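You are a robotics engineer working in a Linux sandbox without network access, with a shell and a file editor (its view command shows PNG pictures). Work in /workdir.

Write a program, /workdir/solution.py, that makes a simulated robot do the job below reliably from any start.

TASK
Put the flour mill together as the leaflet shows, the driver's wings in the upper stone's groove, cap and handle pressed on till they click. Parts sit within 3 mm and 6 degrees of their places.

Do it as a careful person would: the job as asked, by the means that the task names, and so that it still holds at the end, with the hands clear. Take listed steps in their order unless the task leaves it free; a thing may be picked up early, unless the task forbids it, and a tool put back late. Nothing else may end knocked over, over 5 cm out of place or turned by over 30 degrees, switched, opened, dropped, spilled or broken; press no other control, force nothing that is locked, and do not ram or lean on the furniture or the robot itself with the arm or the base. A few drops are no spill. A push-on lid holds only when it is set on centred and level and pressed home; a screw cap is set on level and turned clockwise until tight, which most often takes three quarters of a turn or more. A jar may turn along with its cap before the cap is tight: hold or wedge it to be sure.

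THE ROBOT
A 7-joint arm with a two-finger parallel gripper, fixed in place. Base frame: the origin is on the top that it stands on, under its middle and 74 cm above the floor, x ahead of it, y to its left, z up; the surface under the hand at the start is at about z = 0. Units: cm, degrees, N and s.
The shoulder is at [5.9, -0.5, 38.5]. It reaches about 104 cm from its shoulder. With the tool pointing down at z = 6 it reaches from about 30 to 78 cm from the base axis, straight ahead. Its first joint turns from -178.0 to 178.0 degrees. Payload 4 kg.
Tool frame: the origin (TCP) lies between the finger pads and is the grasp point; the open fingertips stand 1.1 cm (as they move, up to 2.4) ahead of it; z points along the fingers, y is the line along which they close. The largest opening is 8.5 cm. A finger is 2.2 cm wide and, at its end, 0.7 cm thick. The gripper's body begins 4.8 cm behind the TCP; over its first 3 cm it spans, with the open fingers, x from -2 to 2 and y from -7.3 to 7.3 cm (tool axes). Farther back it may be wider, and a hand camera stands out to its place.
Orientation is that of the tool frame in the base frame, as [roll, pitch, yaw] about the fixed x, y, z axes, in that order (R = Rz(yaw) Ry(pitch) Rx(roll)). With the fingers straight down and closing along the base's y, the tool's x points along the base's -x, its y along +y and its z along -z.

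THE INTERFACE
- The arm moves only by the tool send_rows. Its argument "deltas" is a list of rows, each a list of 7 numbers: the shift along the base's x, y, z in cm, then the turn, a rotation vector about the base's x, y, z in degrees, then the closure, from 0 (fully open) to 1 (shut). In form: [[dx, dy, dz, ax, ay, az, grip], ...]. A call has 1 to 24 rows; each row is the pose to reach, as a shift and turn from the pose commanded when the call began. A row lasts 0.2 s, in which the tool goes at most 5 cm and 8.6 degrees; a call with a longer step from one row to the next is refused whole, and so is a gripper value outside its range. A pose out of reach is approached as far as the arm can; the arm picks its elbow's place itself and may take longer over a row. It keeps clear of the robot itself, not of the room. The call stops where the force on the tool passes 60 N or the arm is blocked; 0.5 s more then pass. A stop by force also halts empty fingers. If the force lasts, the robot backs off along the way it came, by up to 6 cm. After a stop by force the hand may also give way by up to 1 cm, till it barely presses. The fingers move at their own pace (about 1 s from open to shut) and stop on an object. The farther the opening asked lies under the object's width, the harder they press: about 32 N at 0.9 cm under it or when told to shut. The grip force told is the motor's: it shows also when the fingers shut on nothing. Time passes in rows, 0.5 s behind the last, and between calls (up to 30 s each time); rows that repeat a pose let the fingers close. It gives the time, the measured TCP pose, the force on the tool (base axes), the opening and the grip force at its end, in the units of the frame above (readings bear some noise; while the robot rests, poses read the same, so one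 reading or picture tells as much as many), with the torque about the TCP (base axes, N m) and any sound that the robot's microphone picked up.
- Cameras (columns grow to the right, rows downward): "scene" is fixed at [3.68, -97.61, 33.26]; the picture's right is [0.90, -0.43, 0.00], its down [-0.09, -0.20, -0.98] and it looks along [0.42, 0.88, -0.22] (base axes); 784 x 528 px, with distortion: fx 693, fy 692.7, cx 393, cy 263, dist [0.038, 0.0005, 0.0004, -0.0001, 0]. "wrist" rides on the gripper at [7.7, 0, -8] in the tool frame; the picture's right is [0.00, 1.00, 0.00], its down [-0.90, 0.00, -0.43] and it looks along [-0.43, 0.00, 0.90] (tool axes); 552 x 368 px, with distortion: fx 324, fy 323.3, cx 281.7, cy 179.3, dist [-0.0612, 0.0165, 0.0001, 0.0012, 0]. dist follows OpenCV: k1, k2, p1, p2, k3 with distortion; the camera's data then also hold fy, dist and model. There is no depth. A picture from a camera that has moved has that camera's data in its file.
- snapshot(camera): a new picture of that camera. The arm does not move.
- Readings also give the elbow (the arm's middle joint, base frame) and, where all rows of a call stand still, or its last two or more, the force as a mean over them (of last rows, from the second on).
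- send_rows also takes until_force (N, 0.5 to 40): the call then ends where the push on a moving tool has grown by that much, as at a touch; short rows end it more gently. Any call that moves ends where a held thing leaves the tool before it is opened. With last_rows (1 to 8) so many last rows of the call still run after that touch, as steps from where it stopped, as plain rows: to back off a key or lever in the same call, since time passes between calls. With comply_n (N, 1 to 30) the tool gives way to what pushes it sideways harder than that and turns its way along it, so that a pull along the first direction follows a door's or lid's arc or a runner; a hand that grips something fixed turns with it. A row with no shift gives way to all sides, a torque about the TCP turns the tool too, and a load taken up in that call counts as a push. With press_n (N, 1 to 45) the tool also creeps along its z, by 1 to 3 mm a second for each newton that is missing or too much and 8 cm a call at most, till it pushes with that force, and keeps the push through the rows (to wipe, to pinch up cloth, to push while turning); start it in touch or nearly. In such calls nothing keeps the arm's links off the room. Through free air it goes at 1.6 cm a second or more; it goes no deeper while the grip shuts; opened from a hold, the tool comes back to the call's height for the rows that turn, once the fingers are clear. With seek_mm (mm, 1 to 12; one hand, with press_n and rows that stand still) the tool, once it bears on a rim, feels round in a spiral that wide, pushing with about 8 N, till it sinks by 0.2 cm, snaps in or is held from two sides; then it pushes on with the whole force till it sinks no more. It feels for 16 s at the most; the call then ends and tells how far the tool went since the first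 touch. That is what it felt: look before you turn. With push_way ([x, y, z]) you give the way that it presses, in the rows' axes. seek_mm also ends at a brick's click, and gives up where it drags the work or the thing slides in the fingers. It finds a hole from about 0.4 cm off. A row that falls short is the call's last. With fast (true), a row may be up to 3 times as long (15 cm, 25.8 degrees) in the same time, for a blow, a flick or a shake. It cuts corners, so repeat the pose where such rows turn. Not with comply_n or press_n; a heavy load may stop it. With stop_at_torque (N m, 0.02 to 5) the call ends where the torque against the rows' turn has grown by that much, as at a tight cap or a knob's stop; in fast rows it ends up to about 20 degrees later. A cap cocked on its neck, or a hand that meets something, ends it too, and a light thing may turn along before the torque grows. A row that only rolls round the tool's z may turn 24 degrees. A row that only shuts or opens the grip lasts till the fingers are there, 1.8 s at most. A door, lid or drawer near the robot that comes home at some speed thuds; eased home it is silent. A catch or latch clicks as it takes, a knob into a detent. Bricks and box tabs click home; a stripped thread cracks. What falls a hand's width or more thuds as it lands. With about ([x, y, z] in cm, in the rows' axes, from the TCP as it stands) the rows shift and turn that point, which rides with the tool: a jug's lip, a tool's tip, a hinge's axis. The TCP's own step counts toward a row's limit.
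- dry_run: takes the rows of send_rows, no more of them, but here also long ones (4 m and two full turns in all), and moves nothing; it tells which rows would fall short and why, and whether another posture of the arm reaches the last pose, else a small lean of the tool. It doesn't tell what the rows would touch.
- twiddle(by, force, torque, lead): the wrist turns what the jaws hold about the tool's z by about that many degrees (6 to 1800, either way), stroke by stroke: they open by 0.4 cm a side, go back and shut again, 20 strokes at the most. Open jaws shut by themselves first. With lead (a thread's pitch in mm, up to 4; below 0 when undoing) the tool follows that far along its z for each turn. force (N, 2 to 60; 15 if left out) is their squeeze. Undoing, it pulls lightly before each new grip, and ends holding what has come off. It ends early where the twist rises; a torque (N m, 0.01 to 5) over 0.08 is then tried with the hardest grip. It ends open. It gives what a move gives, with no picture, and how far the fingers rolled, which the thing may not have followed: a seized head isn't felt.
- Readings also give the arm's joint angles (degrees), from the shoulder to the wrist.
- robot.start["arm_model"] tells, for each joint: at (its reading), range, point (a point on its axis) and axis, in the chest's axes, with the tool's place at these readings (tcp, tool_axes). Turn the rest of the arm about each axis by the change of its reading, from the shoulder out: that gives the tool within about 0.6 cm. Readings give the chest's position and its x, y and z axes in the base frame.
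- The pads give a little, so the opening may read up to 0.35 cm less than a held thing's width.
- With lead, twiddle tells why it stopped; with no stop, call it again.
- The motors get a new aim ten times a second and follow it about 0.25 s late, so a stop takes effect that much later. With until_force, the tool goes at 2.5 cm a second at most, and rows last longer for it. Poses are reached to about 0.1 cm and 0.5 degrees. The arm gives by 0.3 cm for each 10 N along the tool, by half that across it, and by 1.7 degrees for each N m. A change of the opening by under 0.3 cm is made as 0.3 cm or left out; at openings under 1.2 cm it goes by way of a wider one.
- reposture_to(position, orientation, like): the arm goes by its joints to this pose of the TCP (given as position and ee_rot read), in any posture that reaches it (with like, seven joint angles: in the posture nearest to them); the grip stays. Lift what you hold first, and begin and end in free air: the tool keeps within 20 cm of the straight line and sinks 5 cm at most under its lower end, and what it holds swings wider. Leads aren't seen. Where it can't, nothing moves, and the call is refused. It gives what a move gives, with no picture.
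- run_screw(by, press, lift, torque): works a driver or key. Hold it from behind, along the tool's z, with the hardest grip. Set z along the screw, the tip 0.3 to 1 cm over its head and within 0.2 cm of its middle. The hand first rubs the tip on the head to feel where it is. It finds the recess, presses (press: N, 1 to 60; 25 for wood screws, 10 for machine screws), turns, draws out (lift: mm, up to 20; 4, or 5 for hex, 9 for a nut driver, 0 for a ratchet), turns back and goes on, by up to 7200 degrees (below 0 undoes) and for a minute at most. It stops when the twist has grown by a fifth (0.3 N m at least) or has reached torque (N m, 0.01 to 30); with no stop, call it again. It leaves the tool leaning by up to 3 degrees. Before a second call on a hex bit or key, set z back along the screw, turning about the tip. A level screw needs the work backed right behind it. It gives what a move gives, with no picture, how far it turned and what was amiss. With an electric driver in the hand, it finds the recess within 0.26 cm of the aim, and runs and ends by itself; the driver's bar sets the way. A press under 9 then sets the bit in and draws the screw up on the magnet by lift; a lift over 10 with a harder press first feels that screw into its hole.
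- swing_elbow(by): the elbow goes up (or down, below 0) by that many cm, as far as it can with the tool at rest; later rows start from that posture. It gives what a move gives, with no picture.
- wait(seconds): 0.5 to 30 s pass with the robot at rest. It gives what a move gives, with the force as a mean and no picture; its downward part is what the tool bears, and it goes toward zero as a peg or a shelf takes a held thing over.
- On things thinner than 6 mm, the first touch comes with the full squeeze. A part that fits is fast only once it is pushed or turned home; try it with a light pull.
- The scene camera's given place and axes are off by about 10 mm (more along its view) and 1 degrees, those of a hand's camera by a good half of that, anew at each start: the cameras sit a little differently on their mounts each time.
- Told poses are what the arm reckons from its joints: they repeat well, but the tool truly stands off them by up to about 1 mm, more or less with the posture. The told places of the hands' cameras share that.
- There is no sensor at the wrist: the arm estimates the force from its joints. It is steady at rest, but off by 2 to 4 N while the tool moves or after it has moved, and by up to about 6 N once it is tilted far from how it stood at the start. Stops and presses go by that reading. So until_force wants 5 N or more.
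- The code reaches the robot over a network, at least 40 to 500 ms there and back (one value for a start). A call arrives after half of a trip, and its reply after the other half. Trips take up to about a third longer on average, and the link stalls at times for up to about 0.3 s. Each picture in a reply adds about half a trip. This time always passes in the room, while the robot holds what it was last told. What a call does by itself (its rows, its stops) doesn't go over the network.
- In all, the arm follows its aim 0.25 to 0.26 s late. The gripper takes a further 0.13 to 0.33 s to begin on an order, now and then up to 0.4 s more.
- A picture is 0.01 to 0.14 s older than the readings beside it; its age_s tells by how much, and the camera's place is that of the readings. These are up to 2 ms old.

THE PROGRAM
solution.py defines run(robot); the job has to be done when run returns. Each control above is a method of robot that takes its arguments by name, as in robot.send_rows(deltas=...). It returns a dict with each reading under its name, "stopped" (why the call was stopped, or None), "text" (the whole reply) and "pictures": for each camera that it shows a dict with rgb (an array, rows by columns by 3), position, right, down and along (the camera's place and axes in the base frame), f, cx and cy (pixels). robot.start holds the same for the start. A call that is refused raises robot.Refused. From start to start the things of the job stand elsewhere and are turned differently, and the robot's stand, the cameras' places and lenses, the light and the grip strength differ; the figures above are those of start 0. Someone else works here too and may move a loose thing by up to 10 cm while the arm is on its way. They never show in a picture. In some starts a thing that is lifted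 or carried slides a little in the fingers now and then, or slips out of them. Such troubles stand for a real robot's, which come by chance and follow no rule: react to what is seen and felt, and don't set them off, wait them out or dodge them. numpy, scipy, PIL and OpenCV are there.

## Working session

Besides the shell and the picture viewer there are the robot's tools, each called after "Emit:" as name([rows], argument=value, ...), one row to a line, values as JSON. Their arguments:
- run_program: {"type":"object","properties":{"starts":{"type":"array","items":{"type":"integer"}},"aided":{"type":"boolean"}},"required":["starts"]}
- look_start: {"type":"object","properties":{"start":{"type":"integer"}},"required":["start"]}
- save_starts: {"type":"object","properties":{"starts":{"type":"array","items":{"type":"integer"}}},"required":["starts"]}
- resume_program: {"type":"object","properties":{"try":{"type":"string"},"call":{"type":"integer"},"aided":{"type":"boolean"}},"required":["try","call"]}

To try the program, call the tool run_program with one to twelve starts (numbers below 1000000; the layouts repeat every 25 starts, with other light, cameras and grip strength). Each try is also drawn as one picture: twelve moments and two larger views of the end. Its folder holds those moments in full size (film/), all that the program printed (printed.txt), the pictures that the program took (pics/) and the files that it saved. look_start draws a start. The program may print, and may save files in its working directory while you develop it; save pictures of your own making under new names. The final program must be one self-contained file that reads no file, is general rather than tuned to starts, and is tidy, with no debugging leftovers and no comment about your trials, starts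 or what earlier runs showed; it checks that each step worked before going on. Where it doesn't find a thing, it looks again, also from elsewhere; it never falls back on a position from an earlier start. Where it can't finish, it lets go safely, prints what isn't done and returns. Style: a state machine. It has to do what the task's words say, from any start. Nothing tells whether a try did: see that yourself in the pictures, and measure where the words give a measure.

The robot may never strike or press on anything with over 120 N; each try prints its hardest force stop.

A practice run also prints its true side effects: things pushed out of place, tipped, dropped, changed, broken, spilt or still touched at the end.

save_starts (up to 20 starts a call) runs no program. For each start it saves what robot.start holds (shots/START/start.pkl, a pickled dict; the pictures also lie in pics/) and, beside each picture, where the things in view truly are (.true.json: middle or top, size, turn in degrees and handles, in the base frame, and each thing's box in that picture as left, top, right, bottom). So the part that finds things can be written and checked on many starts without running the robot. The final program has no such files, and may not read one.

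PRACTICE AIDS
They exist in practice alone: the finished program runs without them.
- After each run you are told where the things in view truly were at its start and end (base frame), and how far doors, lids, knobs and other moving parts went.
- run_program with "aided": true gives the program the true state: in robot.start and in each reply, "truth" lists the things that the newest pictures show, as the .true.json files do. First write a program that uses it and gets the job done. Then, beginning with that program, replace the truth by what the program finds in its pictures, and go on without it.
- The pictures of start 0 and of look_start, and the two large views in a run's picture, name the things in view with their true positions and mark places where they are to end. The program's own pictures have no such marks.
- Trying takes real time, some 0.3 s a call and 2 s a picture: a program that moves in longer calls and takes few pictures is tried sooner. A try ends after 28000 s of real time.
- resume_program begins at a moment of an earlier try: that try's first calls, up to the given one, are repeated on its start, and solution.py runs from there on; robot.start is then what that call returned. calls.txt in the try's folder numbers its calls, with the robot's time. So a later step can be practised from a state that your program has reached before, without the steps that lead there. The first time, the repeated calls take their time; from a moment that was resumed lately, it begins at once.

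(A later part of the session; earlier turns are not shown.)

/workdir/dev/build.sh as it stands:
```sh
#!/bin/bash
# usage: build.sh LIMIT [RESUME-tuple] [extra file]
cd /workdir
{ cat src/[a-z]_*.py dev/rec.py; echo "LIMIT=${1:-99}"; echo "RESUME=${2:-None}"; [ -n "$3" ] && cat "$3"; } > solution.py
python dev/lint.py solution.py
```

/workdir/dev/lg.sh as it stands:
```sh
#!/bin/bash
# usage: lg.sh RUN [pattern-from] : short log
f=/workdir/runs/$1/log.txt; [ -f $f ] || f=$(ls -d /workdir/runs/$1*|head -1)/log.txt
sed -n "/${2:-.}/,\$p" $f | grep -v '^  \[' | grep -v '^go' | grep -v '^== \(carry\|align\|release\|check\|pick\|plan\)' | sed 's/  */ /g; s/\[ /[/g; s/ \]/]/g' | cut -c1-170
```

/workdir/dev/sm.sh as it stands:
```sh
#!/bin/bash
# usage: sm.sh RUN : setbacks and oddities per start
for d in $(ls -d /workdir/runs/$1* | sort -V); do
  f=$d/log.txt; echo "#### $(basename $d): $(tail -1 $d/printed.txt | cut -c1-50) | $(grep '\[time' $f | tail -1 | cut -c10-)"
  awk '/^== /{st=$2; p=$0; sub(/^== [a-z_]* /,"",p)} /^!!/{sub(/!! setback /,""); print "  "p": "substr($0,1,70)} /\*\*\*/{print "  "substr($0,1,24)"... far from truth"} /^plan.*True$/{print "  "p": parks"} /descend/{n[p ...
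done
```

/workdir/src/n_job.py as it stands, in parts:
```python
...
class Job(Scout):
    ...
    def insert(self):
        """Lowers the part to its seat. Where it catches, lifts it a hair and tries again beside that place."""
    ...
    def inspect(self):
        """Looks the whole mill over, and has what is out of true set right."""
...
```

```bash
cd /workdir && dev/build.sh 99 && ls runs | tail -20 && ls runs/036_start18 | head -80
```

```text
lint done
033_start17
033_start18
033_start19
033_start20
033_start21
033_start22
033_start23
033_start24
036_start1
036_start13
036_start16
036_start18
036_start19
036_start24
036_start32
036_start39
036_start44
036_start48
036_start50
036_start58
calls.txt
ck0000.pkl
ck0077.pkl
ck0090.pkl
ck0098.pkl
ck0101.pkl
ck0107.pkl
ck0108.pkl
ck0111.pkl
ck0121.pkl
ck0132.pkl
ck0140.pkl
ck0147.pkl
ck0153.pkl
ck0154.pkl
ck0157.pkl
ck0167.pkl
ck0177.pkl
ck0186.pkl
ck0190.pkl
ck0196.pkl
ck0199.pkl
ck0202.pkl
ck0212.pkl
ck0225.pkl
ck0236.pkl
ck0240.pkl
ck0246.pkl
ck0250.pkl
ck0253.pkl
ck0263.pkl
ck0277.pkl
ck0286.pkl
ck0291.pkl
ck0297.pkl
ck0300.pkl
ck0303.pkl
ck0314.pkl
ck0326.pkl
ck0337.pkl
ck0341.pkl
ck0347.pkl
ck0350.pkl
ck0353.pkl
ck0430.pkl
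ck0441.pkl
ck0475.pkl
ck0486.pkl
ck0515.pkl
ck0526.pkl
ck0550.pkl
ck0559.pkl
ck0590.pkl
ck0601.pkl
ck0625.pkl
ck0634.pkl
ck0660.pkl
ck0671.pkl
ck0694.pkl
ck0703.pkl
ck0728.pkl
ck0739.pkl
ck0764.pkl
ck0773.pkl
ck0798.pkl
ck0809.pkl
ck0833.pkl
ck0842.pkl
ck0862.pkl
ck0873.pkl
film
film.png
log.txt
o0090_measure_bed_stone_0.jpg
o0090_measure_bed_stone_1.jpg
o0090_measure_bed_stone_2.jpg
o0094_pick_0.jpg
o0103_held_0.jpg
o0106_guide_0.jpg
o0106_held_0.jpg
```

```bash
cd /workdir && grep -n '^== \|^check\|rock' runs/036_start18/log.txt | sed -n '/locate hoop/,$p' | head -50; cp -r src tmp/src_037
```

```text
(no output)
```

```bash
cd /workdir && grep -n '^== \|^check\|rock' runs/036_start18/log.txt | sed -n '/hoop/,$p' | head -50
```

```text
550:== plan hoop
553:== pick hoop
569:== carry hoop
576:== align hoop
587:== insert hoop
593:== release hoop
598:== rock hoop
603:  rock 3.54 [-2.1  1.2  0.1]
608:  rock 3.06 [-1.9 -1.5  8.5]
613:  rock 2.3 [-2.1  0.7  5.5]
618:  rock 2.81 [-3.5 -3.3 29.4]
625:  rock 1.86 [-0.3  3.5 12.6]
632:  rock 0.97 [ 2.1 -1.2  5.7]
639:  rock 0.52 [-2.7  4.8 12.9]
646:  rock -0.23 [ 2.6 -3.7  7.8]
653:  rock 0.94 [-2.4  0.5  2. ]
660:  rock -0.7 [ 2.8 -2.4  7.8]
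667:  rock 0.99 [-2.5  0.1  3.2]
674:  rock -0.79 [ 3.3 -4.   7.8]
681:  rock 0.18 [ 0.6  1.7 25.9]
688:  rock -0.77 [ 3.4 -4.1  7.9]
695:  rock 0.0 [ 2.2  2.  20.8]
702:  rock -0.59 [ 5.9 -5.2 10.2]
709:  rock 0.28 [-6.  -5.2 32.6]
711:== check hoop
729:check 0.34 [0.66 1.4 ] at [52.    9.84 10.17] yaw 141.5 tilt 1.2 ERR [ 0.6  -0.36 -0.53] y0.0 t-18 ***
730:== rock hoop
736:  rock 1.18 [-6.1 -6.9 22.7]
743:  rock 0.14 [1.1 3.2 4. ]
750:  rock 0.3 [-3.6 -9.9 28.5]
757:  rock -0.82 [1.9 4.1 3.4]
764:  rock -0.66 [1.8 4.4 9.4]
771:  rock -0.87 [2.2 4.1 4.1]
778:  rock -0.68 [1.3 4.  9.2]
780:== check hoop
798:check 0.41 [0.6  0.95] at [52.06  9.61  9.81] yaw 141.7 tilt 0.4 ERR [ 0.46  0.11 -0.29] y0.0 t-13
799:== rock hoop
804:  rock 0.25 [-0.4  2.1  8.6]
812:  rock -0.58 [2.  5.  3.8]
819:  rock -0.68 [-0.3  4.4  8.6]
826:  rock -0.88 [2.9 4.8 5.1]
833:  rock -0.6 [-1.   5.  11.2]
840:  rock -0.9 [1.7 4.6 3.9]
842:== check hoop
860:check 0.41 [0.6  0.67] at [52.    9.59  9.48] yaw 141.6 tilt 0.9 ERR [ 0.3   0.19 -0.62] y0.0 t-11 ***
861:== rock hoop
867:  rock -0.22 [2.1 3.5 5.8]
874:  rock -0.89 [2.6 5.5 4.2]
881:  rock -0.55 [-0.3  5.1 10.8]
888:  rock -0.89 [2.  5.  4.3]
```

```bash
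cd /workdir && sed -n 705,732p runs/036_start18/log.txt | cut -c1-200; dev/build.sh 99 "('036_start18',430)"
```

```text
  [426]  2x[0.0,0.0,3.0,-0.0,-0.0,0.0,0.0] p=[54.92,7.74,17.48] F=[-2.0,0.2,1.8] w=8.51 q=[-7,54,-13,72,-6,74,-38]  
  [427]  14x[-4.67,3.67,0.0,-30.88,-39.33,-0.01,0.0] p=[50.29,11.35,17.48] F=[-2.0,0.7,0.7] w=8.51 q=[47,36,25,117,24,21,-88]  
  [428]  2x[0.0,0.0,-3.0,-0.0,-0.0,0.0,0.0] p=[50.24,11.41,14.45] F=[-1.3,0.4,0.6] w=8.51 q=[48,41,26,118,24,16,-90]  
  [429]  9x[0.0,0.0,-2.5,0.0,0.0,0.0,0.0] until_force=36 p=[50.38,10.99,13.34] F=[-6.0,-5.2,32.6] w=8.7 q=[48,43,26,117,24,16,-90]  
  rock 0.28 [-6.  -5.2 32.6]
  [430]  4x[0.0,0.0,2.5,0.0,0.0,0.0,0.0] p=[50.26,11.42,14.48] F=[-3.2,1.6,1.0] w=8.51 q=[48,41,26,118,24,16,-90]  
== check hoop
  [time] 02:38:14 cpu 239 sim 1165 send_rows 985 swing_elbow 9 wait 74 snapshot 63
go [  9.9   52.14  25.79  -0.47  14.99 -58.22] over 25.79 1
  [431]  11x[7.08,-2.44,11.33,12.85,32.48,-12.71,0.0] p=[57.34,8.93,25.76] F=[-0.8,0.7,1.1] w=8.51 q=[10,47,0,64,0,84,-58]  
  [432] wait seconds=0.5 p=[57.36,8.98,25.78] F=[-0.6,0.6,1.0] w=8.51 q=[10,47,0,64,0,84,-58]  ['mean force: [-0.6,0.6,1.06]']
  [433] snap
go [ 16.41  49.66  25.91 -14.95   1.24  10.27] over 25.91 1
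  [434]  22x[-3.75,5.04,0.12,-2.18,-3.59,75.46,0.0] p=[53.64,14.04,25.96] F=[-1.6,1.9,0.5] w=8.51 q=[18,36,-12,86,24,64,-13]  
  [435] wait seconds=0.5 p=[53.64,14.03,25.94] F=[-1.7,2.0,0.5] w=8.51 q=[18,36,-12,86,24,64,-13]  ['mean force: [-1.59,1.84,0.44]']
  [436] snap
go [ 14.21  43.51  25.91  -0.66 -14.99 102.47] over 25.91 1
  [437]  14x[-2.71,-1.73,-0.01,3.98,2.6,45.03,0.0] p=[50.86,12.24,25.9] F=[-1.6,0.7,1.2] w=8.51 q=[1,29,-28,102,29,50,27]  
  [438]  14x[-2.76,-1.62,-0.01,-0.87,-4.7,45.02,0.0] p=[48.09,10.69,25.9] F=[-1.3,0.0,1.0] w=8.51 q=[-18,25,-43,116,35,35,70]  
  [439] swing_elbow by=2.12 p=[48.12,10.71,25.91] F=[-0.4,0.3,0.9] w=8.51 q=[-12,23,-36,116,28,33,75]  
  [440] wait seconds=0.5 p=[48.13,10.7,25.9] F=[-0.3,0.3,0.9] w=8.51 q=[-12,23,-36,116,28,33,75]  ['mean force: [-0.28,0.33,0.89]']
  [441] snap
mill [0.42] at [53.52 10.24  3.5 ] yaw 126.9 tilt 0.0 ERR [ 0.12  0.04 -0.  ] y-0.1 t0
spindle [  0.04  -0.05   3.92  -1.69   0.52 -87.19] at [52.33  9.64 11.71] yaw 39.7 tilt 1.6 ERR [ 0.13  0.14 -0.09] y-7.3 t-0
check 0.34 [0.66 1.4 ] at [52.    9.84 10.17] yaw 141.5 tilt 1.2 ERR [ 0.6  -0.36 -0.53] y0.0 t-18 ***
== rock hoop
  [time] 02:38:36 cpu 243 sim 1189 send_rows 995 swing_elbow 10 wait 76 snapshot 65
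go [  8.14  48.11  15.74  24.3    5.85 103.57] over 15.74 1
lint done
```

Emit:
resume_program(try="036_start18", call=430, aided=true)

```text
start 18: the program ran to its end; ended at 2424 s after 485 calls; force stops 0; side effects: none; picture: runs/037_start18/film.png
truly, at the start (base frame, cm): flour mill housing middle [53.4, 10.2, 3.5], turned 127.0 degrees; bed stone middle [75.0, 0.2, 2.1], turned 140.0 degrees; runner stone middle [85.5, -11.5, 2.1], turned -77.0 degrees; wooden hoop middle [75.2, -24.7, 3.7], turned 22.0 degrees; flour drawer middle [69.2, -10.7, 2.9], turned -55.0 degrees; spindle middle [23.0, 25.1, 8.8], turned 135.0 degrees; winged driver middle [52.2, 31.3, 2.2], turned 138.0 degrees; short spring middle [47.7, 39.8, 1.6], turned -74.0 degrees; hopper middle [32.7, 21.1, 3.3], turned -39.0 degrees; bearing bar middle [43.9, 29.8, 1.9], turned -33.0 degrees; mill crank middle [29.1, 36.5, 2.5], turned -25.0 degrees; crank handle middle [39.2, 38.5, 3.3], turned 135.0 degrees; spindle cap middle [42.5, 44.1, 1.0], turned 46.0 degrees; flour mill leaflet middle [35.6, -11.1, 13.3], turned 135.0 degrees; millstone board middle [74.8, -10.8, 0.5], turned 140.0 degrees; hopper board middle [35.0, 28.6, 1.9], turned 135.0 degrees
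truly, at the end (base frame, cm): flour mill housing middle [53.4, 10.2, 3.5], turned 127.0 degrees; wooden hoop middle [52.2, 9.7, 8.9], turned 110.0 degrees; flour drawer middle [57.8, 13.6, 2.7], turned 127.0 degrees; spindle middle [52.5, 9.6, 11.8], turned 132.0 degrees; short spring middle [52.5, 9.6, 13.8], turned 26.0 degrees; hopper middle [52.2, 9.6, 13.3], turned -7.0 degrees; bearing bar middle [52.3, 9.5, 15.8], turned 128.0 degrees; mill crank middle [50.0, 12.8, 18.1], turned 128.0 degrees; crank handle middle [47.4, 16.1, 19.8], turned 74.0 degrees; spindle cap middle [52.5, 9.7, 19.3], turned -18.0 degrees; hopper board middle [35.0, 28.6, 1.9], turned 135.0 degrees; flour mill leaflet middle [35.6, -11.1, 13.3], turned 135.0 degrees; millstone board middle [74.8, -10.8, 0.5], turned 140.0 degrees
The mill is put together.
```

```bash
cd /workdir && dev/lg.sh 037_start18 | head -60; dev/sm.sh 037
```

```text
mill [0.42] at [53.53 10.23 3.5] yaw 126.9 tilt 0.0 ERR [0.13 0.03 -0.] y-0.1 t0
spindle [0.04 -0.05 3.92 -1.62 0.51 -87.98] at [52.35 9.62 11.71] yaw 38.9 tilt 1.5 ERR [0.15 0.12 -0.09] y-8.1 t-0
check 0.39 [2.01 3.54] at [51.77 10.15 10.69] yaw 141.9 tilt 16.3 ERR [0.37 -0.05 -0.01] y0.0 t-3
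== level hoop
 level 3.25 2.45 [-2.6 -4.3 32.6]
mill [0.43] at [53.58 10.32 3.5] yaw 126.9 tilt 0.0 ERR [0.18 0.12 -0.] y-0.1 t0
spindle [0.04 -0.05 3.9 -2.24 -0.04 -84.89] at [52.31 9.66 11.69] yaw 42.0 tilt 2.1 ERR [0.11 0.16 -0.11] y-5.0 t0
check 0.42 [1.73 2.84] at [51.85 10.23 10.36] yaw 141.5 tilt 12.9 ERR [0.35 0.03 0.06] y0.0 t1
== level hoop
 level 2.65 2.43 [-1.9 1.6 3.5]
mill [0.42] at [53.61 10.27 3.5] yaw 126.7 tilt 0.0 ERR [0.21 0.07 -0.] y-0.3 t0
spindle [0.04 -0.05 3.91 -1.09 -0.67 -82.38] at [52.47 9.5 11.71] yaw 44.3 tilt 1.2 ERR [0.17 0.1 -0.09] y-2.7 t0
check 0.45 [1.59 2.57] at [51.85 10.12 10.3] yaw 141.4 tilt 11.1 ERR [0.15 0.02 0.1] y0.0 t0
== level hoop
 level 2.42 1.23 [5.2 -4.9 21.5]
mill [0.45] at [53.6 10.34 3.5] yaw 126.8 tilt 0.0 ERR [0.2 0.14 -0.] y-0.2 t0
spindle [0.04 -0.05 3.9 0.39 -1.78 -80.48] at [52.64 9.42 11.69] yaw 46.3 tilt 1.7 ERR [0.14 0.12 -0.11] y-1.7 t1
check 0.48 [0.4 0.6] at [52.38 9.76 9.2] yaw 142.0 tilt 2.9 ERR [0.18 0.06 -0.5] y0.0 t-1
== rock hoop
 rock 0.23 [-6.7 -0.1 25.2]
 rock -0.15 [0.3 -4.9 17.2]
 rock 0.01 [-7.3 -0.5 25.3]
 rock -0.12 [-3. 0. 20.8]
 rock -0.06 [-6.7 0.6 26.7]
mill [0.42] at [53.54 10.24 3.5] yaw 126.8 tilt 0.0 ERR [0.14 0.04 -0.] y-0.2 t0
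spindle [0.04 -0.05 3.91 0.58 -0.93 -80.] at [52.62 9.43 11.71] yaw 46.8 tilt 1.0 ERR [0.12 0.03 -0.09] y-1.2 t0
check 0.44 [0.28 0.12] at [52.37 9.71 8.99] yaw 141.9 tilt 0.3 ERR [0.17 0.01 0.09] y0.0 t0
== locate hoop
measure hopper 0.65 at [32.86 21.16 3.26] yaw 5.4 tilt 0.0 ERR [0.16 0.06 -0.04] y0.0 t0
plan 1.2 [0.25 4.78 5.79] 0.06 [46.05 35.01 6.75 1.85 9.83 -10.68] 2.44 0.47 [15.36 43.8 16.79 -7.83 6.21 51.48] 1.74 False
before pick [0.52] [-0.04 -0.06 0.03 -0.12 0. -0.04]
gripped 0.37 0.44 [0.08 -0.03 -0.01]
held 0.48 [0.04 -0.01 0. -0.06 -1.12 -0.53] at [52.34 9.65 25.28] yaw 66.5 tilt 0.9 ERR [0.14 0.05 0.08] y0.0 t-0
held 0.56 [0.01 0.01 0.01 0. 0.08 -0.11] at [52.42 9.66 23.21] yaw 66.7 tilt 0.0 ERR [0.12 0.06 0.01] y0.0 t0
guide [0.4] [0.03 -0.01 0. 0. -0. 0.] at [52.4 9.7 8.99] yaw 141.9 tilt 0.3 ERR [0.2 0. 0.09] y0.0 t0
== insert hopper
 descend False 0.02 [0. 0. 0. 0. 0. 0.] [-2.7 0.6 -0.9] 0
mill [0.43] at [53.64 10.26 3.5] yaw 126.8 tilt 0.0 ERR [0.24 0.06 -0.] y-0.2 t0
spindle [0.04 -0.05 3.91 0.13 -0.82 -80.04] at [52.65 9.46 11.71] yaw 46.8 tilt 0.8 ERR [0.15 0.06 -0.09] y-1.2 t-0
check 0.58 [0.34 0.06] at [52.41 9.73 13.29] yaw 66.5 tilt 0.5 ERR [0.21 0.03 -0.01] y0.0 t1
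== locate hopper
measure bar 0.64 at [44.06 29.82 1.91] yaw 146.4 tilt 0.0 ERR [0.16 0.02 0.01] y-0.6 t0
plan 2.45 [2.5 0. 2.95] 0.0 [35.32 49.19 4.01 -0. -0. -68.91] 4.2 0.14 [14.3 46.57 17.85 -0. -0.02 112.53] 3.5 False
before pick [0.59] [0.06 -0.02 -0.02 -0.04 -0.06 0.01]
gripped 2.18 2.2 [0.05 -0.02 0.01]
held 0.46 [0.02 0.04 0.03 0.85 0.76 -0.2] at [52.63 9.39 23.77] yaw 136.6 tilt 1.1 ERR [0.13 0.09 0.07] y-0.4 t1
held 0.53 [-0.01 0.01 0.01 0.06 0. -0.03] at [52.63 9.36 21.77] yaw 137.0 tilt 0.2 ERR [0.13 0.06 0.07] y-1.0 t-1
guide [0.] [0. 0. 0. 0. 0. -0.] at [52.65 9.46 11.71] yaw 46.8 tilt 0.8 ERR [0.15 0.06 -0.09] y-1.2 t-0
== insert bar
 descend False 0.11 [0. 0. 0. 0. 0. 0.] [-1.5 1.5 0.6] 0
mill [0.44] at [53.66 10.3 3.5] yaw 126.8 tilt 0.0 ERR [0.26 0.1 -0.] y-0.2 t0
spindle [0.04 -0.05 3.9 -0.68 -0.05 -79.93] at [52.59 9.61 11.7] yaw 46.9 tilt 0.6 ERR [0.19 0.11 -0.1] y-1.1 t1
check 0.57 [0.3 0.03] at [52.48 9.79 15.76] yaw 127.0 tilt 0.4 ERR [0.18 0.09 -0.04] y0.0 t0
== locate bar
measure crank 0.52 at [29.22 36.64 2.41] yaw -25.3 tilt 0.0 ERR [0.12 0.14 -0.09] y-0.3 t0
plan 2.0 [0. 0. 2.95] 0.79 [62.94 43.07 3.9 0. -0. -88.29] 4.34 0.05 [11.57 47.62 19.54 -0. -0.02 115.23] 4.34 False
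before pick [0.54] [-0. -0.08 0. 0.01 0.03 0.16]
gripped 2.33 2.34 [-0. -0.08 0.]
held 0.53 [0.01 0.04 0.05 0. 0.02 -0.85] at [49.65 12.44 24.39] yaw 135.8 tilt 0.1 ERR [0.15 0.04 -0.01] y-1.2 t0
held 0.61 [-0.01 0.02 0.04 -0.06 -0.38 0.11] at [49.52 12.34 22.35] yaw 136.9 tilt 0.5 ERR [0.12 0.14 0.05] y-1.1 t1
#### 037_start18: The mill is put together. | 04:24:42 cpu 169 sim 2396 send_rows 1087 wait 90 snapshot 66 swing_elbow 27
  nudge bar
  nudge handle
```

View /workdir/runs/037_start18/film.png

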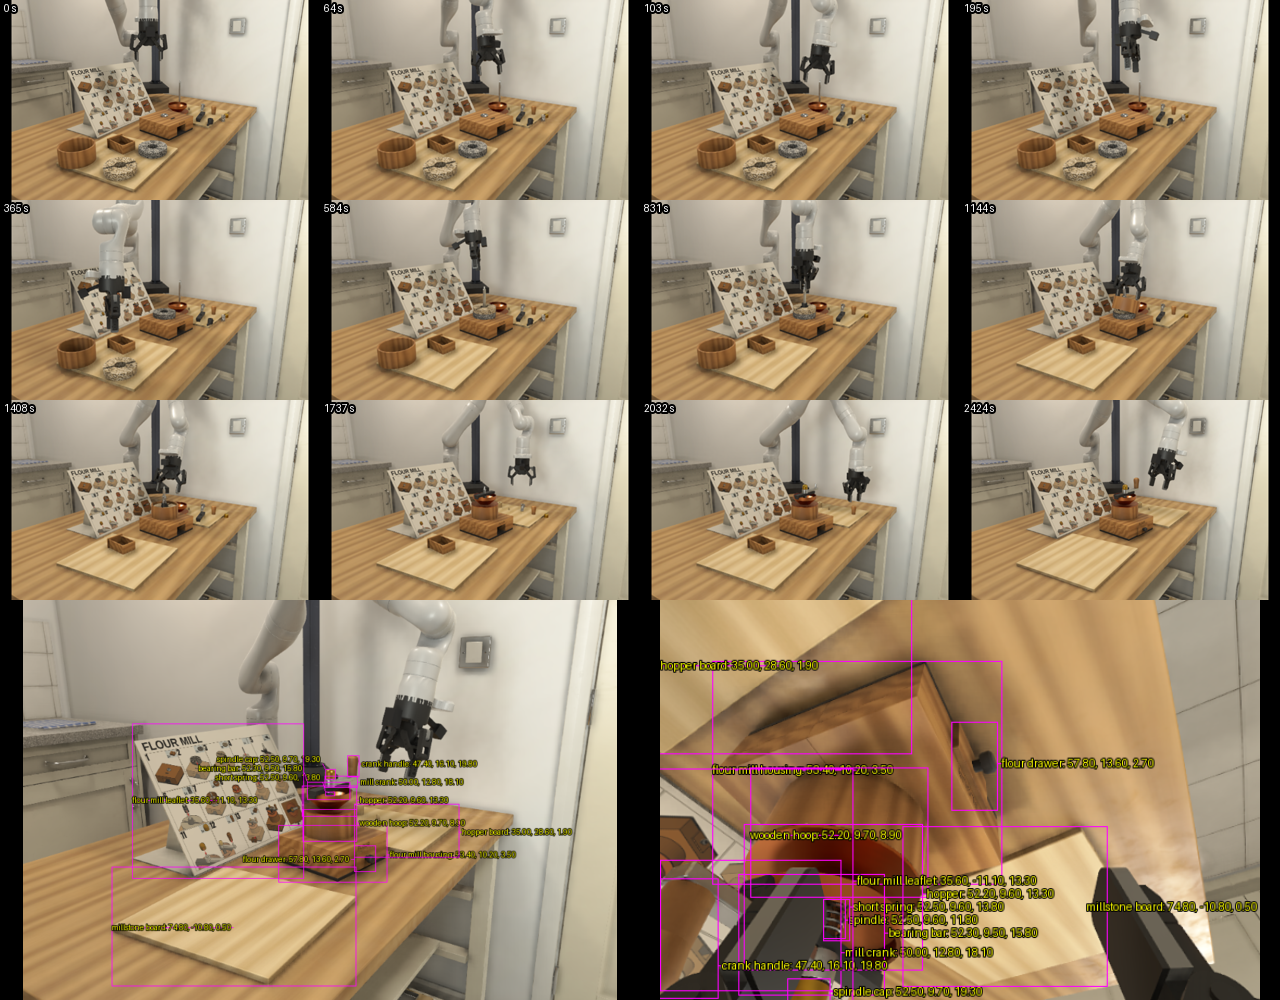

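```bash
cd /workdir && for d in runs/033_start* runs/036_start* runs/037_start18; do echo "$(basename $d): $(tail -1 $d/printed.txt | cut -c1-12) $(grep '^inspect' $d/log.txt | tail -7 | sed 's/  */ /g; s/\[ /[/g' | awk '{printf "%s %s %s | ", $2, $4, $5}')"; done; ls runs/037_start18 | grep -v 'pkl\|jpg'; head -c 600 runs/037_start18/printed.txt
```

```text
033_start13: Not done: ba 
033_start14: The mill is  hoop [0.1 0.14] | hopper [0.12 0.08] | bar [0.14 0.1 | crank [0.1 0.19] | cap [0.07 0.07] | handle [0.09 0.14] | drawer [0.09 0.11] | 
033_start15: The mill is  hoop [0.03 0.15] | hopper [0.06 0.1 | bar [0.2 0.1] | crank [0.11 0.15] | cap [0.13 0.08] | handle [0.1 0.21] | drawer [0.15 0.17] | 
033_start16: Not done: be 
033_start17: The mill is  hoop [0.18 0.11] | hopper [0.17 0.06] | bar [0.19 0.13] | crank [0.12 0.14] | cap [0.06 0.06] | handle [0.11 0.18] | drawer [0.13 0.09] | 
033_start18: Not done: ca 
033_start19: Not done: sp 
033_start20: The mill is  hoop [0.18 0.16] | hopper [0.21 0.06] | bar [0.14 0.14] | crank [0.19 0.15] | cap [0.04 0.08] | handle [0.17 0.21] | drawer [0.18 0.11] | 
033_start21: The mill is  hoop [0.25 0.16] | hopper [0.19 0.08] | bar [0.09 0.16] | crank [0.22 0.22] | cap [0.04 0.08] | handle [0.21 0.18] | drawer [0.12 0.17] | 
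033_start22: The mill is  hoop [0.18 0.13] | hopper [0.18 0.06] | bar [0.02 0.07] | crank [0.16 0.1 | cap [0.03 0.09] | handle [0.15 0.14] | drawer [0.06 0.11] | 
033_start23: The mill is  hoop [0.12 0.07] | hopper [0.13 0.04] | bar [0.14 0.08] | crank [0.09 0.06] | cap [0.03 0.04] | handle [0.09 0.1 | drawer [0.08 0.13] | 
033_start24: Not done: ru 
036_start1: The mill is  hoop [0.19 0.14] | hopper [0.19 0.07] | bar [0.14 0.11] | crank [0.13 0.14] | cap [0.1 0.13] | handle [0.08 0.18] | drawer [0.04 0.08] | 
036_start13: The mill is  hoop [0.13 0.07] | hopper [0.18 0.01] | bar [0.17 0.08] | crank [0.22 0.13] | cap [0.14 0.05] | handle [0.17 0.16] | drawer [0.06 0.11] | 
036_start16: The mill is  hoop [0.04 0.09] | hopper [0.06 0.07] | bar [0.08 0.07] | crank [0.09 0.05] | cap [0.06 0.06] | handle [0.03 0.13] | drawer [0.1 0.16] | 
036_start18: Not done: ho 
036_start19: Not done: sp 
036_start24: The mill is  hoop [0.1 0.09] | hopper [0.14 0.03] | bar [0.09 0.09] | crank [0.15 0.06] | cap [0.16 0.06] | handle [0.11 0.12] | drawer [0.09 0.11] | 
036_start32: The mill is  hoop [0.09 0.05] | hopper [0.07 0.04] | bar [0.03 0.1 | crank [0.21 0.08] | cap [0.21 0.03] | handle [0.17 0.13] | drawer [0.07 0.19] | 
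036_start39: The mill is  hoop [0.16 0.08] | hopper [0.22 0.03] | bar [0.13 0.12] | crank [0.19 0.1 | cap [0.17 0.06] | handle [0.13 0.12] | drawer [0.07 0.08] | 
036_start44: The mill is  hoop [0.08 0.12] | hopper [0.1 0.06] | bar [0.16 0.09] | crank [0.17 0.15] | cap [0.17 0.06] | handle [0.2 0.17] | drawer [0.06 0.21] | 
036_start48: The mill is  hoop [0.14 0.06] | hopper [0.16 0.03] | bar [0.17 0.06] | crank [0.13 0.06] | cap [0.07 0.05] | handle [0.09 0.11] | drawer [0.08 0.09] | 
036_start50: The mill is  hoop [0.22 0.14] | hopper [0.08 0.03] | bar [0.17 0.09] | crank [0.06 0.13] | cap [0.1 0.07] | handle [0.08 0.2 | drawer [0.05 0.04] | 
036_start58: The mill is  hoop [0.09 0.25] | hopper [0.02 0.08] | bar [0.11 0.19] | crank [0.08 0.23] | cap [0.07 0.07] | handle [0.1 0.22] | drawer [0.11 0.11] | 
037_start18: The mill is  hoop [0.29 0.14] | hopper [0.25 0.06] | bar [0.17 0.06] | crank [0.2 0.07] | cap [0.19 0. | handle [0.13 0.1 | drawer [0.07 0.16] | 
calls.txt
film
film.png
log.txt
pics
printed.txt
solution.py
The mill is put together.
```

```bash
cd /workdir && cat src/c_parts.py
```

```text
# ----------------------------------------------------------------------------
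# The kit. Each part's origin is on its axis, at its foot, as it sits in the mill.
# The mill's frame: origin under the bush, x to the right, the drawer at -y.
# ----------------------------------------------------------------------------

WOOD, OAK, PINE, TIMBER, STEEL, MIRROR, COIL, IRON, SHADE, COPPER, BRASS, GRANITE, SANDSTONE, PAPER = range(14)
PRINT = 0.01

DECK, BUSH_TOP, FRONT, SILL = 6.2, 7.0, -9.5, 0.7
STONE, GROOVE = 2.2, 0.6
SPINDLE_LENGTH, SHOULDER = 15.6, 14.35
PIN_AT, PIN_TOP = 8.2, 2.9
BOARD = 1.0


def bush_shape():
    return lathe([(0.75, DECK), (1.7, DECK), (1.7, 6.58), (1.4, BUSH_TOP), (0.75, BUSH_TOP)], STEEL)


def housing_shape():
    return (box(both(17), (FRONT, 7), (SILL, DECK), OAK) + box(both(17), (FRONT, 7), (0, SILL), SHADE) + bush_shape()
            + box(both(2.8), (-5.2, -4.2), (DECK, DECK + PRINT), SHADE)
            + box(both(5.65), (FRONT - PRINT, FRONT), (SILL, 4.25), SHADE))


def stone_shape(stuff):
    return lathe([(1.8, 0), (5, 0), (5, STONE), (1.8, STONE)], stuff, 48)


def runner_shape():
    stone = stone_shape(SANDSTONE)
    for ring in stone.corners.reshape(4, 48, 3):
        wall = math.asin(0.45 / ring[0, 0])
        half = np.r_[-0.98 * wall, 0.98 * wall, np.linspace(wall, math.pi - wall, 22)]
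        ring[:, :2] = ring[0, 0] * np.c_[np.r_[np.cos(half), -np.cos(half)], np.r_[np.sin(half), -np.sin(half)]]
        ring[[0, 1, 24, 25], 2] = min(ring[0, 2], STONE - GROOVE)
    stone.stuff.reshape(4, 48)[2, [47, 0, 1, 23, 24, 25]] = SHADE
    stone.marks &= (stone.stuff[stone.sides] != SHADE).any(1)
    return stone.moved(np.eye(4))


def spindle_shape():
    return (lathe([(0, 0), (0.3, 0), (0.47, 0.3), (0.47, 5.6), (0, 5.6)], MIRROR, 16)
            + box(both(0.87), both(0.87), (5.6, SHOULDER), MIRROR)
            + lathe([(0, SHOULDER), (0.35, SHOULDER), (0.35, 15.37), (0.22, SPINDLE_LENGTH), (0, SPINDLE_LENGTH)],
                    STEEL, 16))


def driver_shape():
    return (disc(1.18, 0, 2.4, IRON) + box(both(7.2), both(0.79), (0.2, 0.8), IRON)
            + box(both(0.93), both(0.93), (2.4, 2.4 + PRINT), MIRROR))


def hopper_shape():
    return lathe([(4.9, 0), (5.1, 0), (5.1, 0.6), (5.85, 0.6), (5.85, 0.8), (2.5, 0.81), (5, 3.3), (5, 4.6),
                  (4.7, 4.6), (4.7, 3.32), (1.98, 0.78), (1.98, 0.6), (4.9, 0.6)], COPPER, 40)


def bar_shape():
    foot = box((5.33, 5.7), both(1.75), (0, 0.7), IRON)
    return (box(both(11.4), both(2.2), (0.7, 1.7), IRON) + disc(0.71, 1.7, 1.7 + PRINT, MIRROR)
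            + foot + foot.moved(turn(z=180)))


def crank_shape():
    pin = lathe([(0, 0.8), (0.39, 0.8), (0.39, 2.6), (0.26, PIN_TOP), (0, PIN_TOP)], STEEL, 16)
    return (disc(1.17, 0, 1.58, STEEL) + box((0.6, 9.2), both(1.55), (0, 0.8), STEEL) + pin.moved(shift(PIN_AT))
            + box(both(0.93), both(0.93), (1.58, 1.58 + PRINT), MIRROR))


def drawer_shape():
    walls = sweep([(1, -1), (1, 1), (-1, 1), (-1, -1)],
                  [(0, 0), (1, 0), (1, 3.17), (0.5, 3.17), (0.5, 0.4), (0, 0.4)], WOOD)
    side, inner = np.sign(walls.corners[:, :2]), np.abs(walls.corners[:, :1]) < 1
    walls.corners[:, :2] = side * (np.array([2.8, 3.9]) - inner * np.where(side < 0, [0.38, PRINT], 0.38))
    knob = lathe([(0, 0.56), (0.48, 0.56), (0.48, 1.3), (0.88, 1.3), (0.88, 2.1), (0.7, 2.3), (0, 2.3)], IRON, 20)
    return (walls.moved(shift(y=3.9)) + box(both(6.6), (-0.56, 0), (0, 3.68), WOOD)
            + knob.moved(shift(z=2) @ turn(x=90)))


def cap_shape():
    return lathe([(0, 0), (1.09, 0), (1.09, 1.35), (0.99, 1.66), (0.57, 2), (0, 2)], BRASS, plain=(2, 3, 4))


def handle_shape():
    return lathe([(0, 0), (1, 0), (1.1, 2.12), (1.3, 3.4), (1.2, 4.2), (0.74, 4.6), (0, 4.6)], WOOD, plain=(2, 3, 4, 5))


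def leaflet_shape():
    sheet = box(both(42), (0, 0.3), (0, 30.2), PAPER).moved(shift(0, -9.4, 0.4) @ turn(x=-30))
    return sheet + box(both(42), both(19.3), (0, 0.3), PAPER)


# A place for the pads, which close along the frame's y. The hand may tilt about that line, and its fingertips
# pass the frame's origin by one of the depths; the shallower, the less safe, and so the dearer.
DEPTHS = ((2.0, 0.0), (1.6, 0.2), (1.25, 0.6), (0.95, 1.2), (0.65, 2.0), (0.35, 3.2))
Pinch = namedtuple("Pinch", "frame width cost tilts depths", defaults=(0.0, range(-180, 180, 10), DEPTHS))


def pinches(centre, width, abouts=(0,), cost=0.0):
    """Level pinches through a centre, turned about the part's axis."""
    return [Pinch(turn(z=about) @ pose(centre), width, cost + abs(about) / 100) for about in abouts]


def end_to_end(length):
    return [Pinch(shift(z=length / 2) @ turn(x=90), length, 2.5, (0,), ((0.8, 0.0), (0.45, 1.0)))]


def corner_pinches(centre, width, half, flats):
    """Slanted pinches of a thing that lies flat, half high, with a corner of each pad just over the table."""
    return [Pinch(pose(centre), width, 3.5, (flat + slant,), ((depth, 0.0),))
            for flat, slant in product(flats, (-50, -40, -30, -20, 0, 20, 30, 40, 50))
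            for depth in [(half - 0.13 - 1.1 * abs(math.sin(math.radians(slant)))) / math.cos(math.radians(slant))]]


def stone_pinches(abouts):
    """One finger goes into the stone's eye: straight, or for a far reach with a corner first, away from the groove."""
    found, depths = pinches((0, 3.21, 1.8), 3.58, abouts), ((1.5, 1.5), (1.2, 2.2), (0.9, 3.5))
    for tilt, (depth, cost), about, sign in product(range(25, 61, 5), depths, abouts, (1, -1)):
        sin, cos = math.sin(math.radians(tilt)), math.cos(math.radians(tilt))
        chord = depth * sin / cos + min(2.2 * cos, depth * cos / sin)
        if chord < 3.0 and abs(about) <= 60:
            wall = math.sqrt(1.8 ** 2 - chord ** 2 / 4)
            tip = shift(sign * (depth * sin / cos - chord / 2 + 1.1 * cos), (5 + wall) / 2, STONE - depth + 1.1 * sin)
            found.append(Pinch(turn(z=about) @ tip, 5 - wall, cost, (-sign * tilt,), ((0.0, 0.0),)))
    return found


class Part:
    """A thing's shape, the turn after which it looks the same (0: round), the rolls at which it can lie,
    the places to hold it by, and the rolls from which it tips back onto its foot."""

    def __init__(self, shape, period, rolls=(0,), pinches=(), leans=()):
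        self.shape, self.period, self.pinches = shape, period, pinches
        self.turns = [turn(z=yaw) for yaw in range(0, 360, period or 15)]
        self.rests, self.leans = [self.lying(roll) for roll in rolls], [self.lying(roll) for roll in leans]
        self.sprawl = max((apply(rest, shape.scatter(200)) for rest in self.rests), key=lambda p: np.var(p[:, :2]))

    def lying(self, roll):
        rolled = turn(*np.atleast_1d(roll)) @ pose(-self.shape.middle)
        return shift(z=-apply(rolled, self.shape.corners)[:, 2].min()) @ rolled


ASKEW, UPRIGHT, ENDWISE = range(-45, 46, 15), turn(x=90), turn(z=90)
PARTS = {
    "housing": Part(housing_shape(), 360),
    "bed stone": Part(stone_shape(GRANITE), 0, (0,), stone_pinches((0,))),
    "runner stone": Part(runner_shape(), 180, (0,), stone_pinches(range(-90, 90, 15))),
    "spindle": Part(spindle_shape(), 90, (0, 90),
                    pinches((0, 0, 12.6), 0.87) + pinches((0, 0, 9), 0.87, cost=1)
                    + corner_pinches((0, 0, 11), 0.87, 0.45, (90, -90))),
    "driver": Part(driver_shape(), 180, (0, 90, 180),
                   pinches((0, 0, 2.1), 2.36, ASKEW)
                   + [Pinch(shift(0, y, 1.2) @ UPRIGHT, 2.4, 2.0) for y in (-0.5, 0.5)]
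                   + [Pinch(shift(z=0.5) @ ENDWISE, 7.2, 2.0), Pinch(shift(z=1.7) @ ENDWISE, 2.36, 2.0)]),
    "spring": Part(lathe([(0.82, 0), (1, 0), (1, 3.17), (0.82, 3.17)], COIL, 24), 0, (0, 90),
                   pinches((0, 0, 2.7), 2.06) + pinches((0, 0, 0.5), 2.06, cost=0.5) + end_to_end(3.17)),
    "hoop": Part(lathe([(5.2, 0.2), (5.4, 0), (5.85, 0), (5.85, 5.4), (5.4, 5.4), (5.2, 5.2)], WOOD, 48), 0, (0, 90),
                 pinches((0, 5.47, 5.2), 0.74) + [Pinch(shift(0, 5.3, 2.7) @ UPRIGHT, 5.4, 2.0)]),
    "hopper": Part(hopper_shape(), 0, (0, 103, 180),
                   pinches((0, 4.78, 4.35), 0.44) + [Pinch(shift(0, 4.9, 2.3) @ UPRIGHT, 4.6, 2.0)]),
    "bar": Part(bar_shape(), 180, (0, (0, 90), 90, 180),
                [Pinch(shift(x, 0, 1.5), 2.2, x / 2) for x in (0, 2.5, 3.7)]
                + corner_pinches((1, 0, 1.2), 2.2, 0.5, (180,))
                + [Pinch(shift(2, y, 1.2) @ UPRIGHT, 1.0, 2.0) for y in (-0.6, 0.6)]),
    "crank": Part(crank_shape(), 360, (0, 90, -90, 140, -140),
                  pinches((0, 0, 1.2), 2.34, ASKEW) + pinches((2.9, 0, 0.7), 1.55, cost=1.5)
                  + [Pinch(shift(3.3, 0, 0.4) @ UPRIGHT, 0.8, 0.5), Pinch(shift(PIN_AT, 0, 1.9) @ ENDWISE, 0.78, 2.0),
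                     Pinch(shift(z=1.3) @ ENDWISE, 2.34, 2.0)]
                  + [Pinch(shift(0, y, 0.79) @ UPRIGHT, 1.58, 1.5) for y in (-0.8, 0.8)], (48, -48)),
    "cap": Part(cap_shape(), 0, (0, 90, 180),
                pinches((0, 0, 1.4), 2.18) + pinches((0, 0, 0.5), 2.18, cost=0.5) + end_to_end(2.0)),
    "handle": Part(handle_shape(), 0, (0, 85, 180),
                   pinches((0, 0, 3.7), 2.6) + pinches((0, 0, 1.2), 2.15, cost=1) + end_to_end(4.6)),
    "drawer": Part(drawer_shape(), 360, (0, (0, 90), (0, -90), -90, 180),
                   [Pinch(shift(0, 1.45, 2.2) @ ENDWISE, 5.6), Pinch(shift(0, 5.5, 1.6) @ ENDWISE, 5.6, 1.0),
                    Pinch(shift(0, 7.61, 2.9), 0.38, 2.0), Pinch(shift(0, 6.9, 1.58) @ UPRIGHT, 3.17, 2.0),
                    Pinch(shift(0, -0.28, 1.84) @ ENDWISE, 6.6, 2.5)]
                   + [Pinch(shift(x, 4, 2.9) @ ENDWISE, 0.38, 2.0) for x in (-2.61, 2.61)]),
    "board": Part(box(both(28), both(30), (0, BOARD), PINE), 180),
    "leaflet": Part(leaflet_shape(), 360),
}

# A board carries a socket, in which the spindle stands, and a peg.
SOCKET_AT = shift(6, 11, BOARD)
SOCKET = lathe([(0.6, 0), (1.3, 0), (1.3, 2.8), (0.6, 2.8)], MIRROR, 24)
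PEG = disc(0.45, 0, 1.5, MIRROR).moved(shift(-2, -7))
ROBOT_STAND = (box(both(24), (-12, 22.5), (0, 10), IRON) + disc(4, 10, 80, IRON).moved(shift(-3, 17.5))
               + disc(7, 10, 45, IRON).moved(shift(2)))
```

```bash
cd /workdir && python - <<'E'
import sys; sys.path.insert(0,'dev')
from sub import *
import inspect; print(inspect.getsource(sub))
E
grep -n '^== check hoop' -B2 runs/037_start18/log.txt | cut -c1-60 | tail -4; ls runs/037_start18/ck* | head -14; head -5 runs/037_start18/calls.txt; tail -2 runs/037_start18/calls.txt
```

```text
def sub(p,*pairs):
    p='/workdir/src/'+p; s=open(p).read()
    for a,b in zip(pairs[::2],pairs[1::2]):
        assert a in s,(p,a); s=s.replace(a,b)
    open(p,'w').write(s)

--
138-  rock -0.06 [-6.7  0.6 26.7]
139-  [513]  4x[0.0,0.0,2.5,0.0,0.0,0.0,0.0] p=[50.19,11.48,
140:== check hoop
runs/037_start18/ck0430.pkl
runs/037_start18/ck0441.pkl
runs/037_start18/ck0448.pkl
runs/037_start18/ck0458.pkl
runs/037_start18/ck0463.pkl
runs/037_start18/ck0474.pkl
runs/037_start18/ck0480.pkl
runs/037_start18/ck0489.pkl
runs/037_start18/ck0513.pkl
runs/037_start18/ck0524.pkl
runs/037_start18/ck0536.pkl
runs/037_start18/ck0545.pkl
runs/037_start18/ck0548.pkl
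runs/037_start18/ck0554.pkl
1 1.4 s send_rows
2 3.0 s send_rows
3 7.6 s send_rows
4 9.1 s swing_elbow
5 13.7 s send_rows
914 2422.8 s wait
915 2423.2 s snapshot
```

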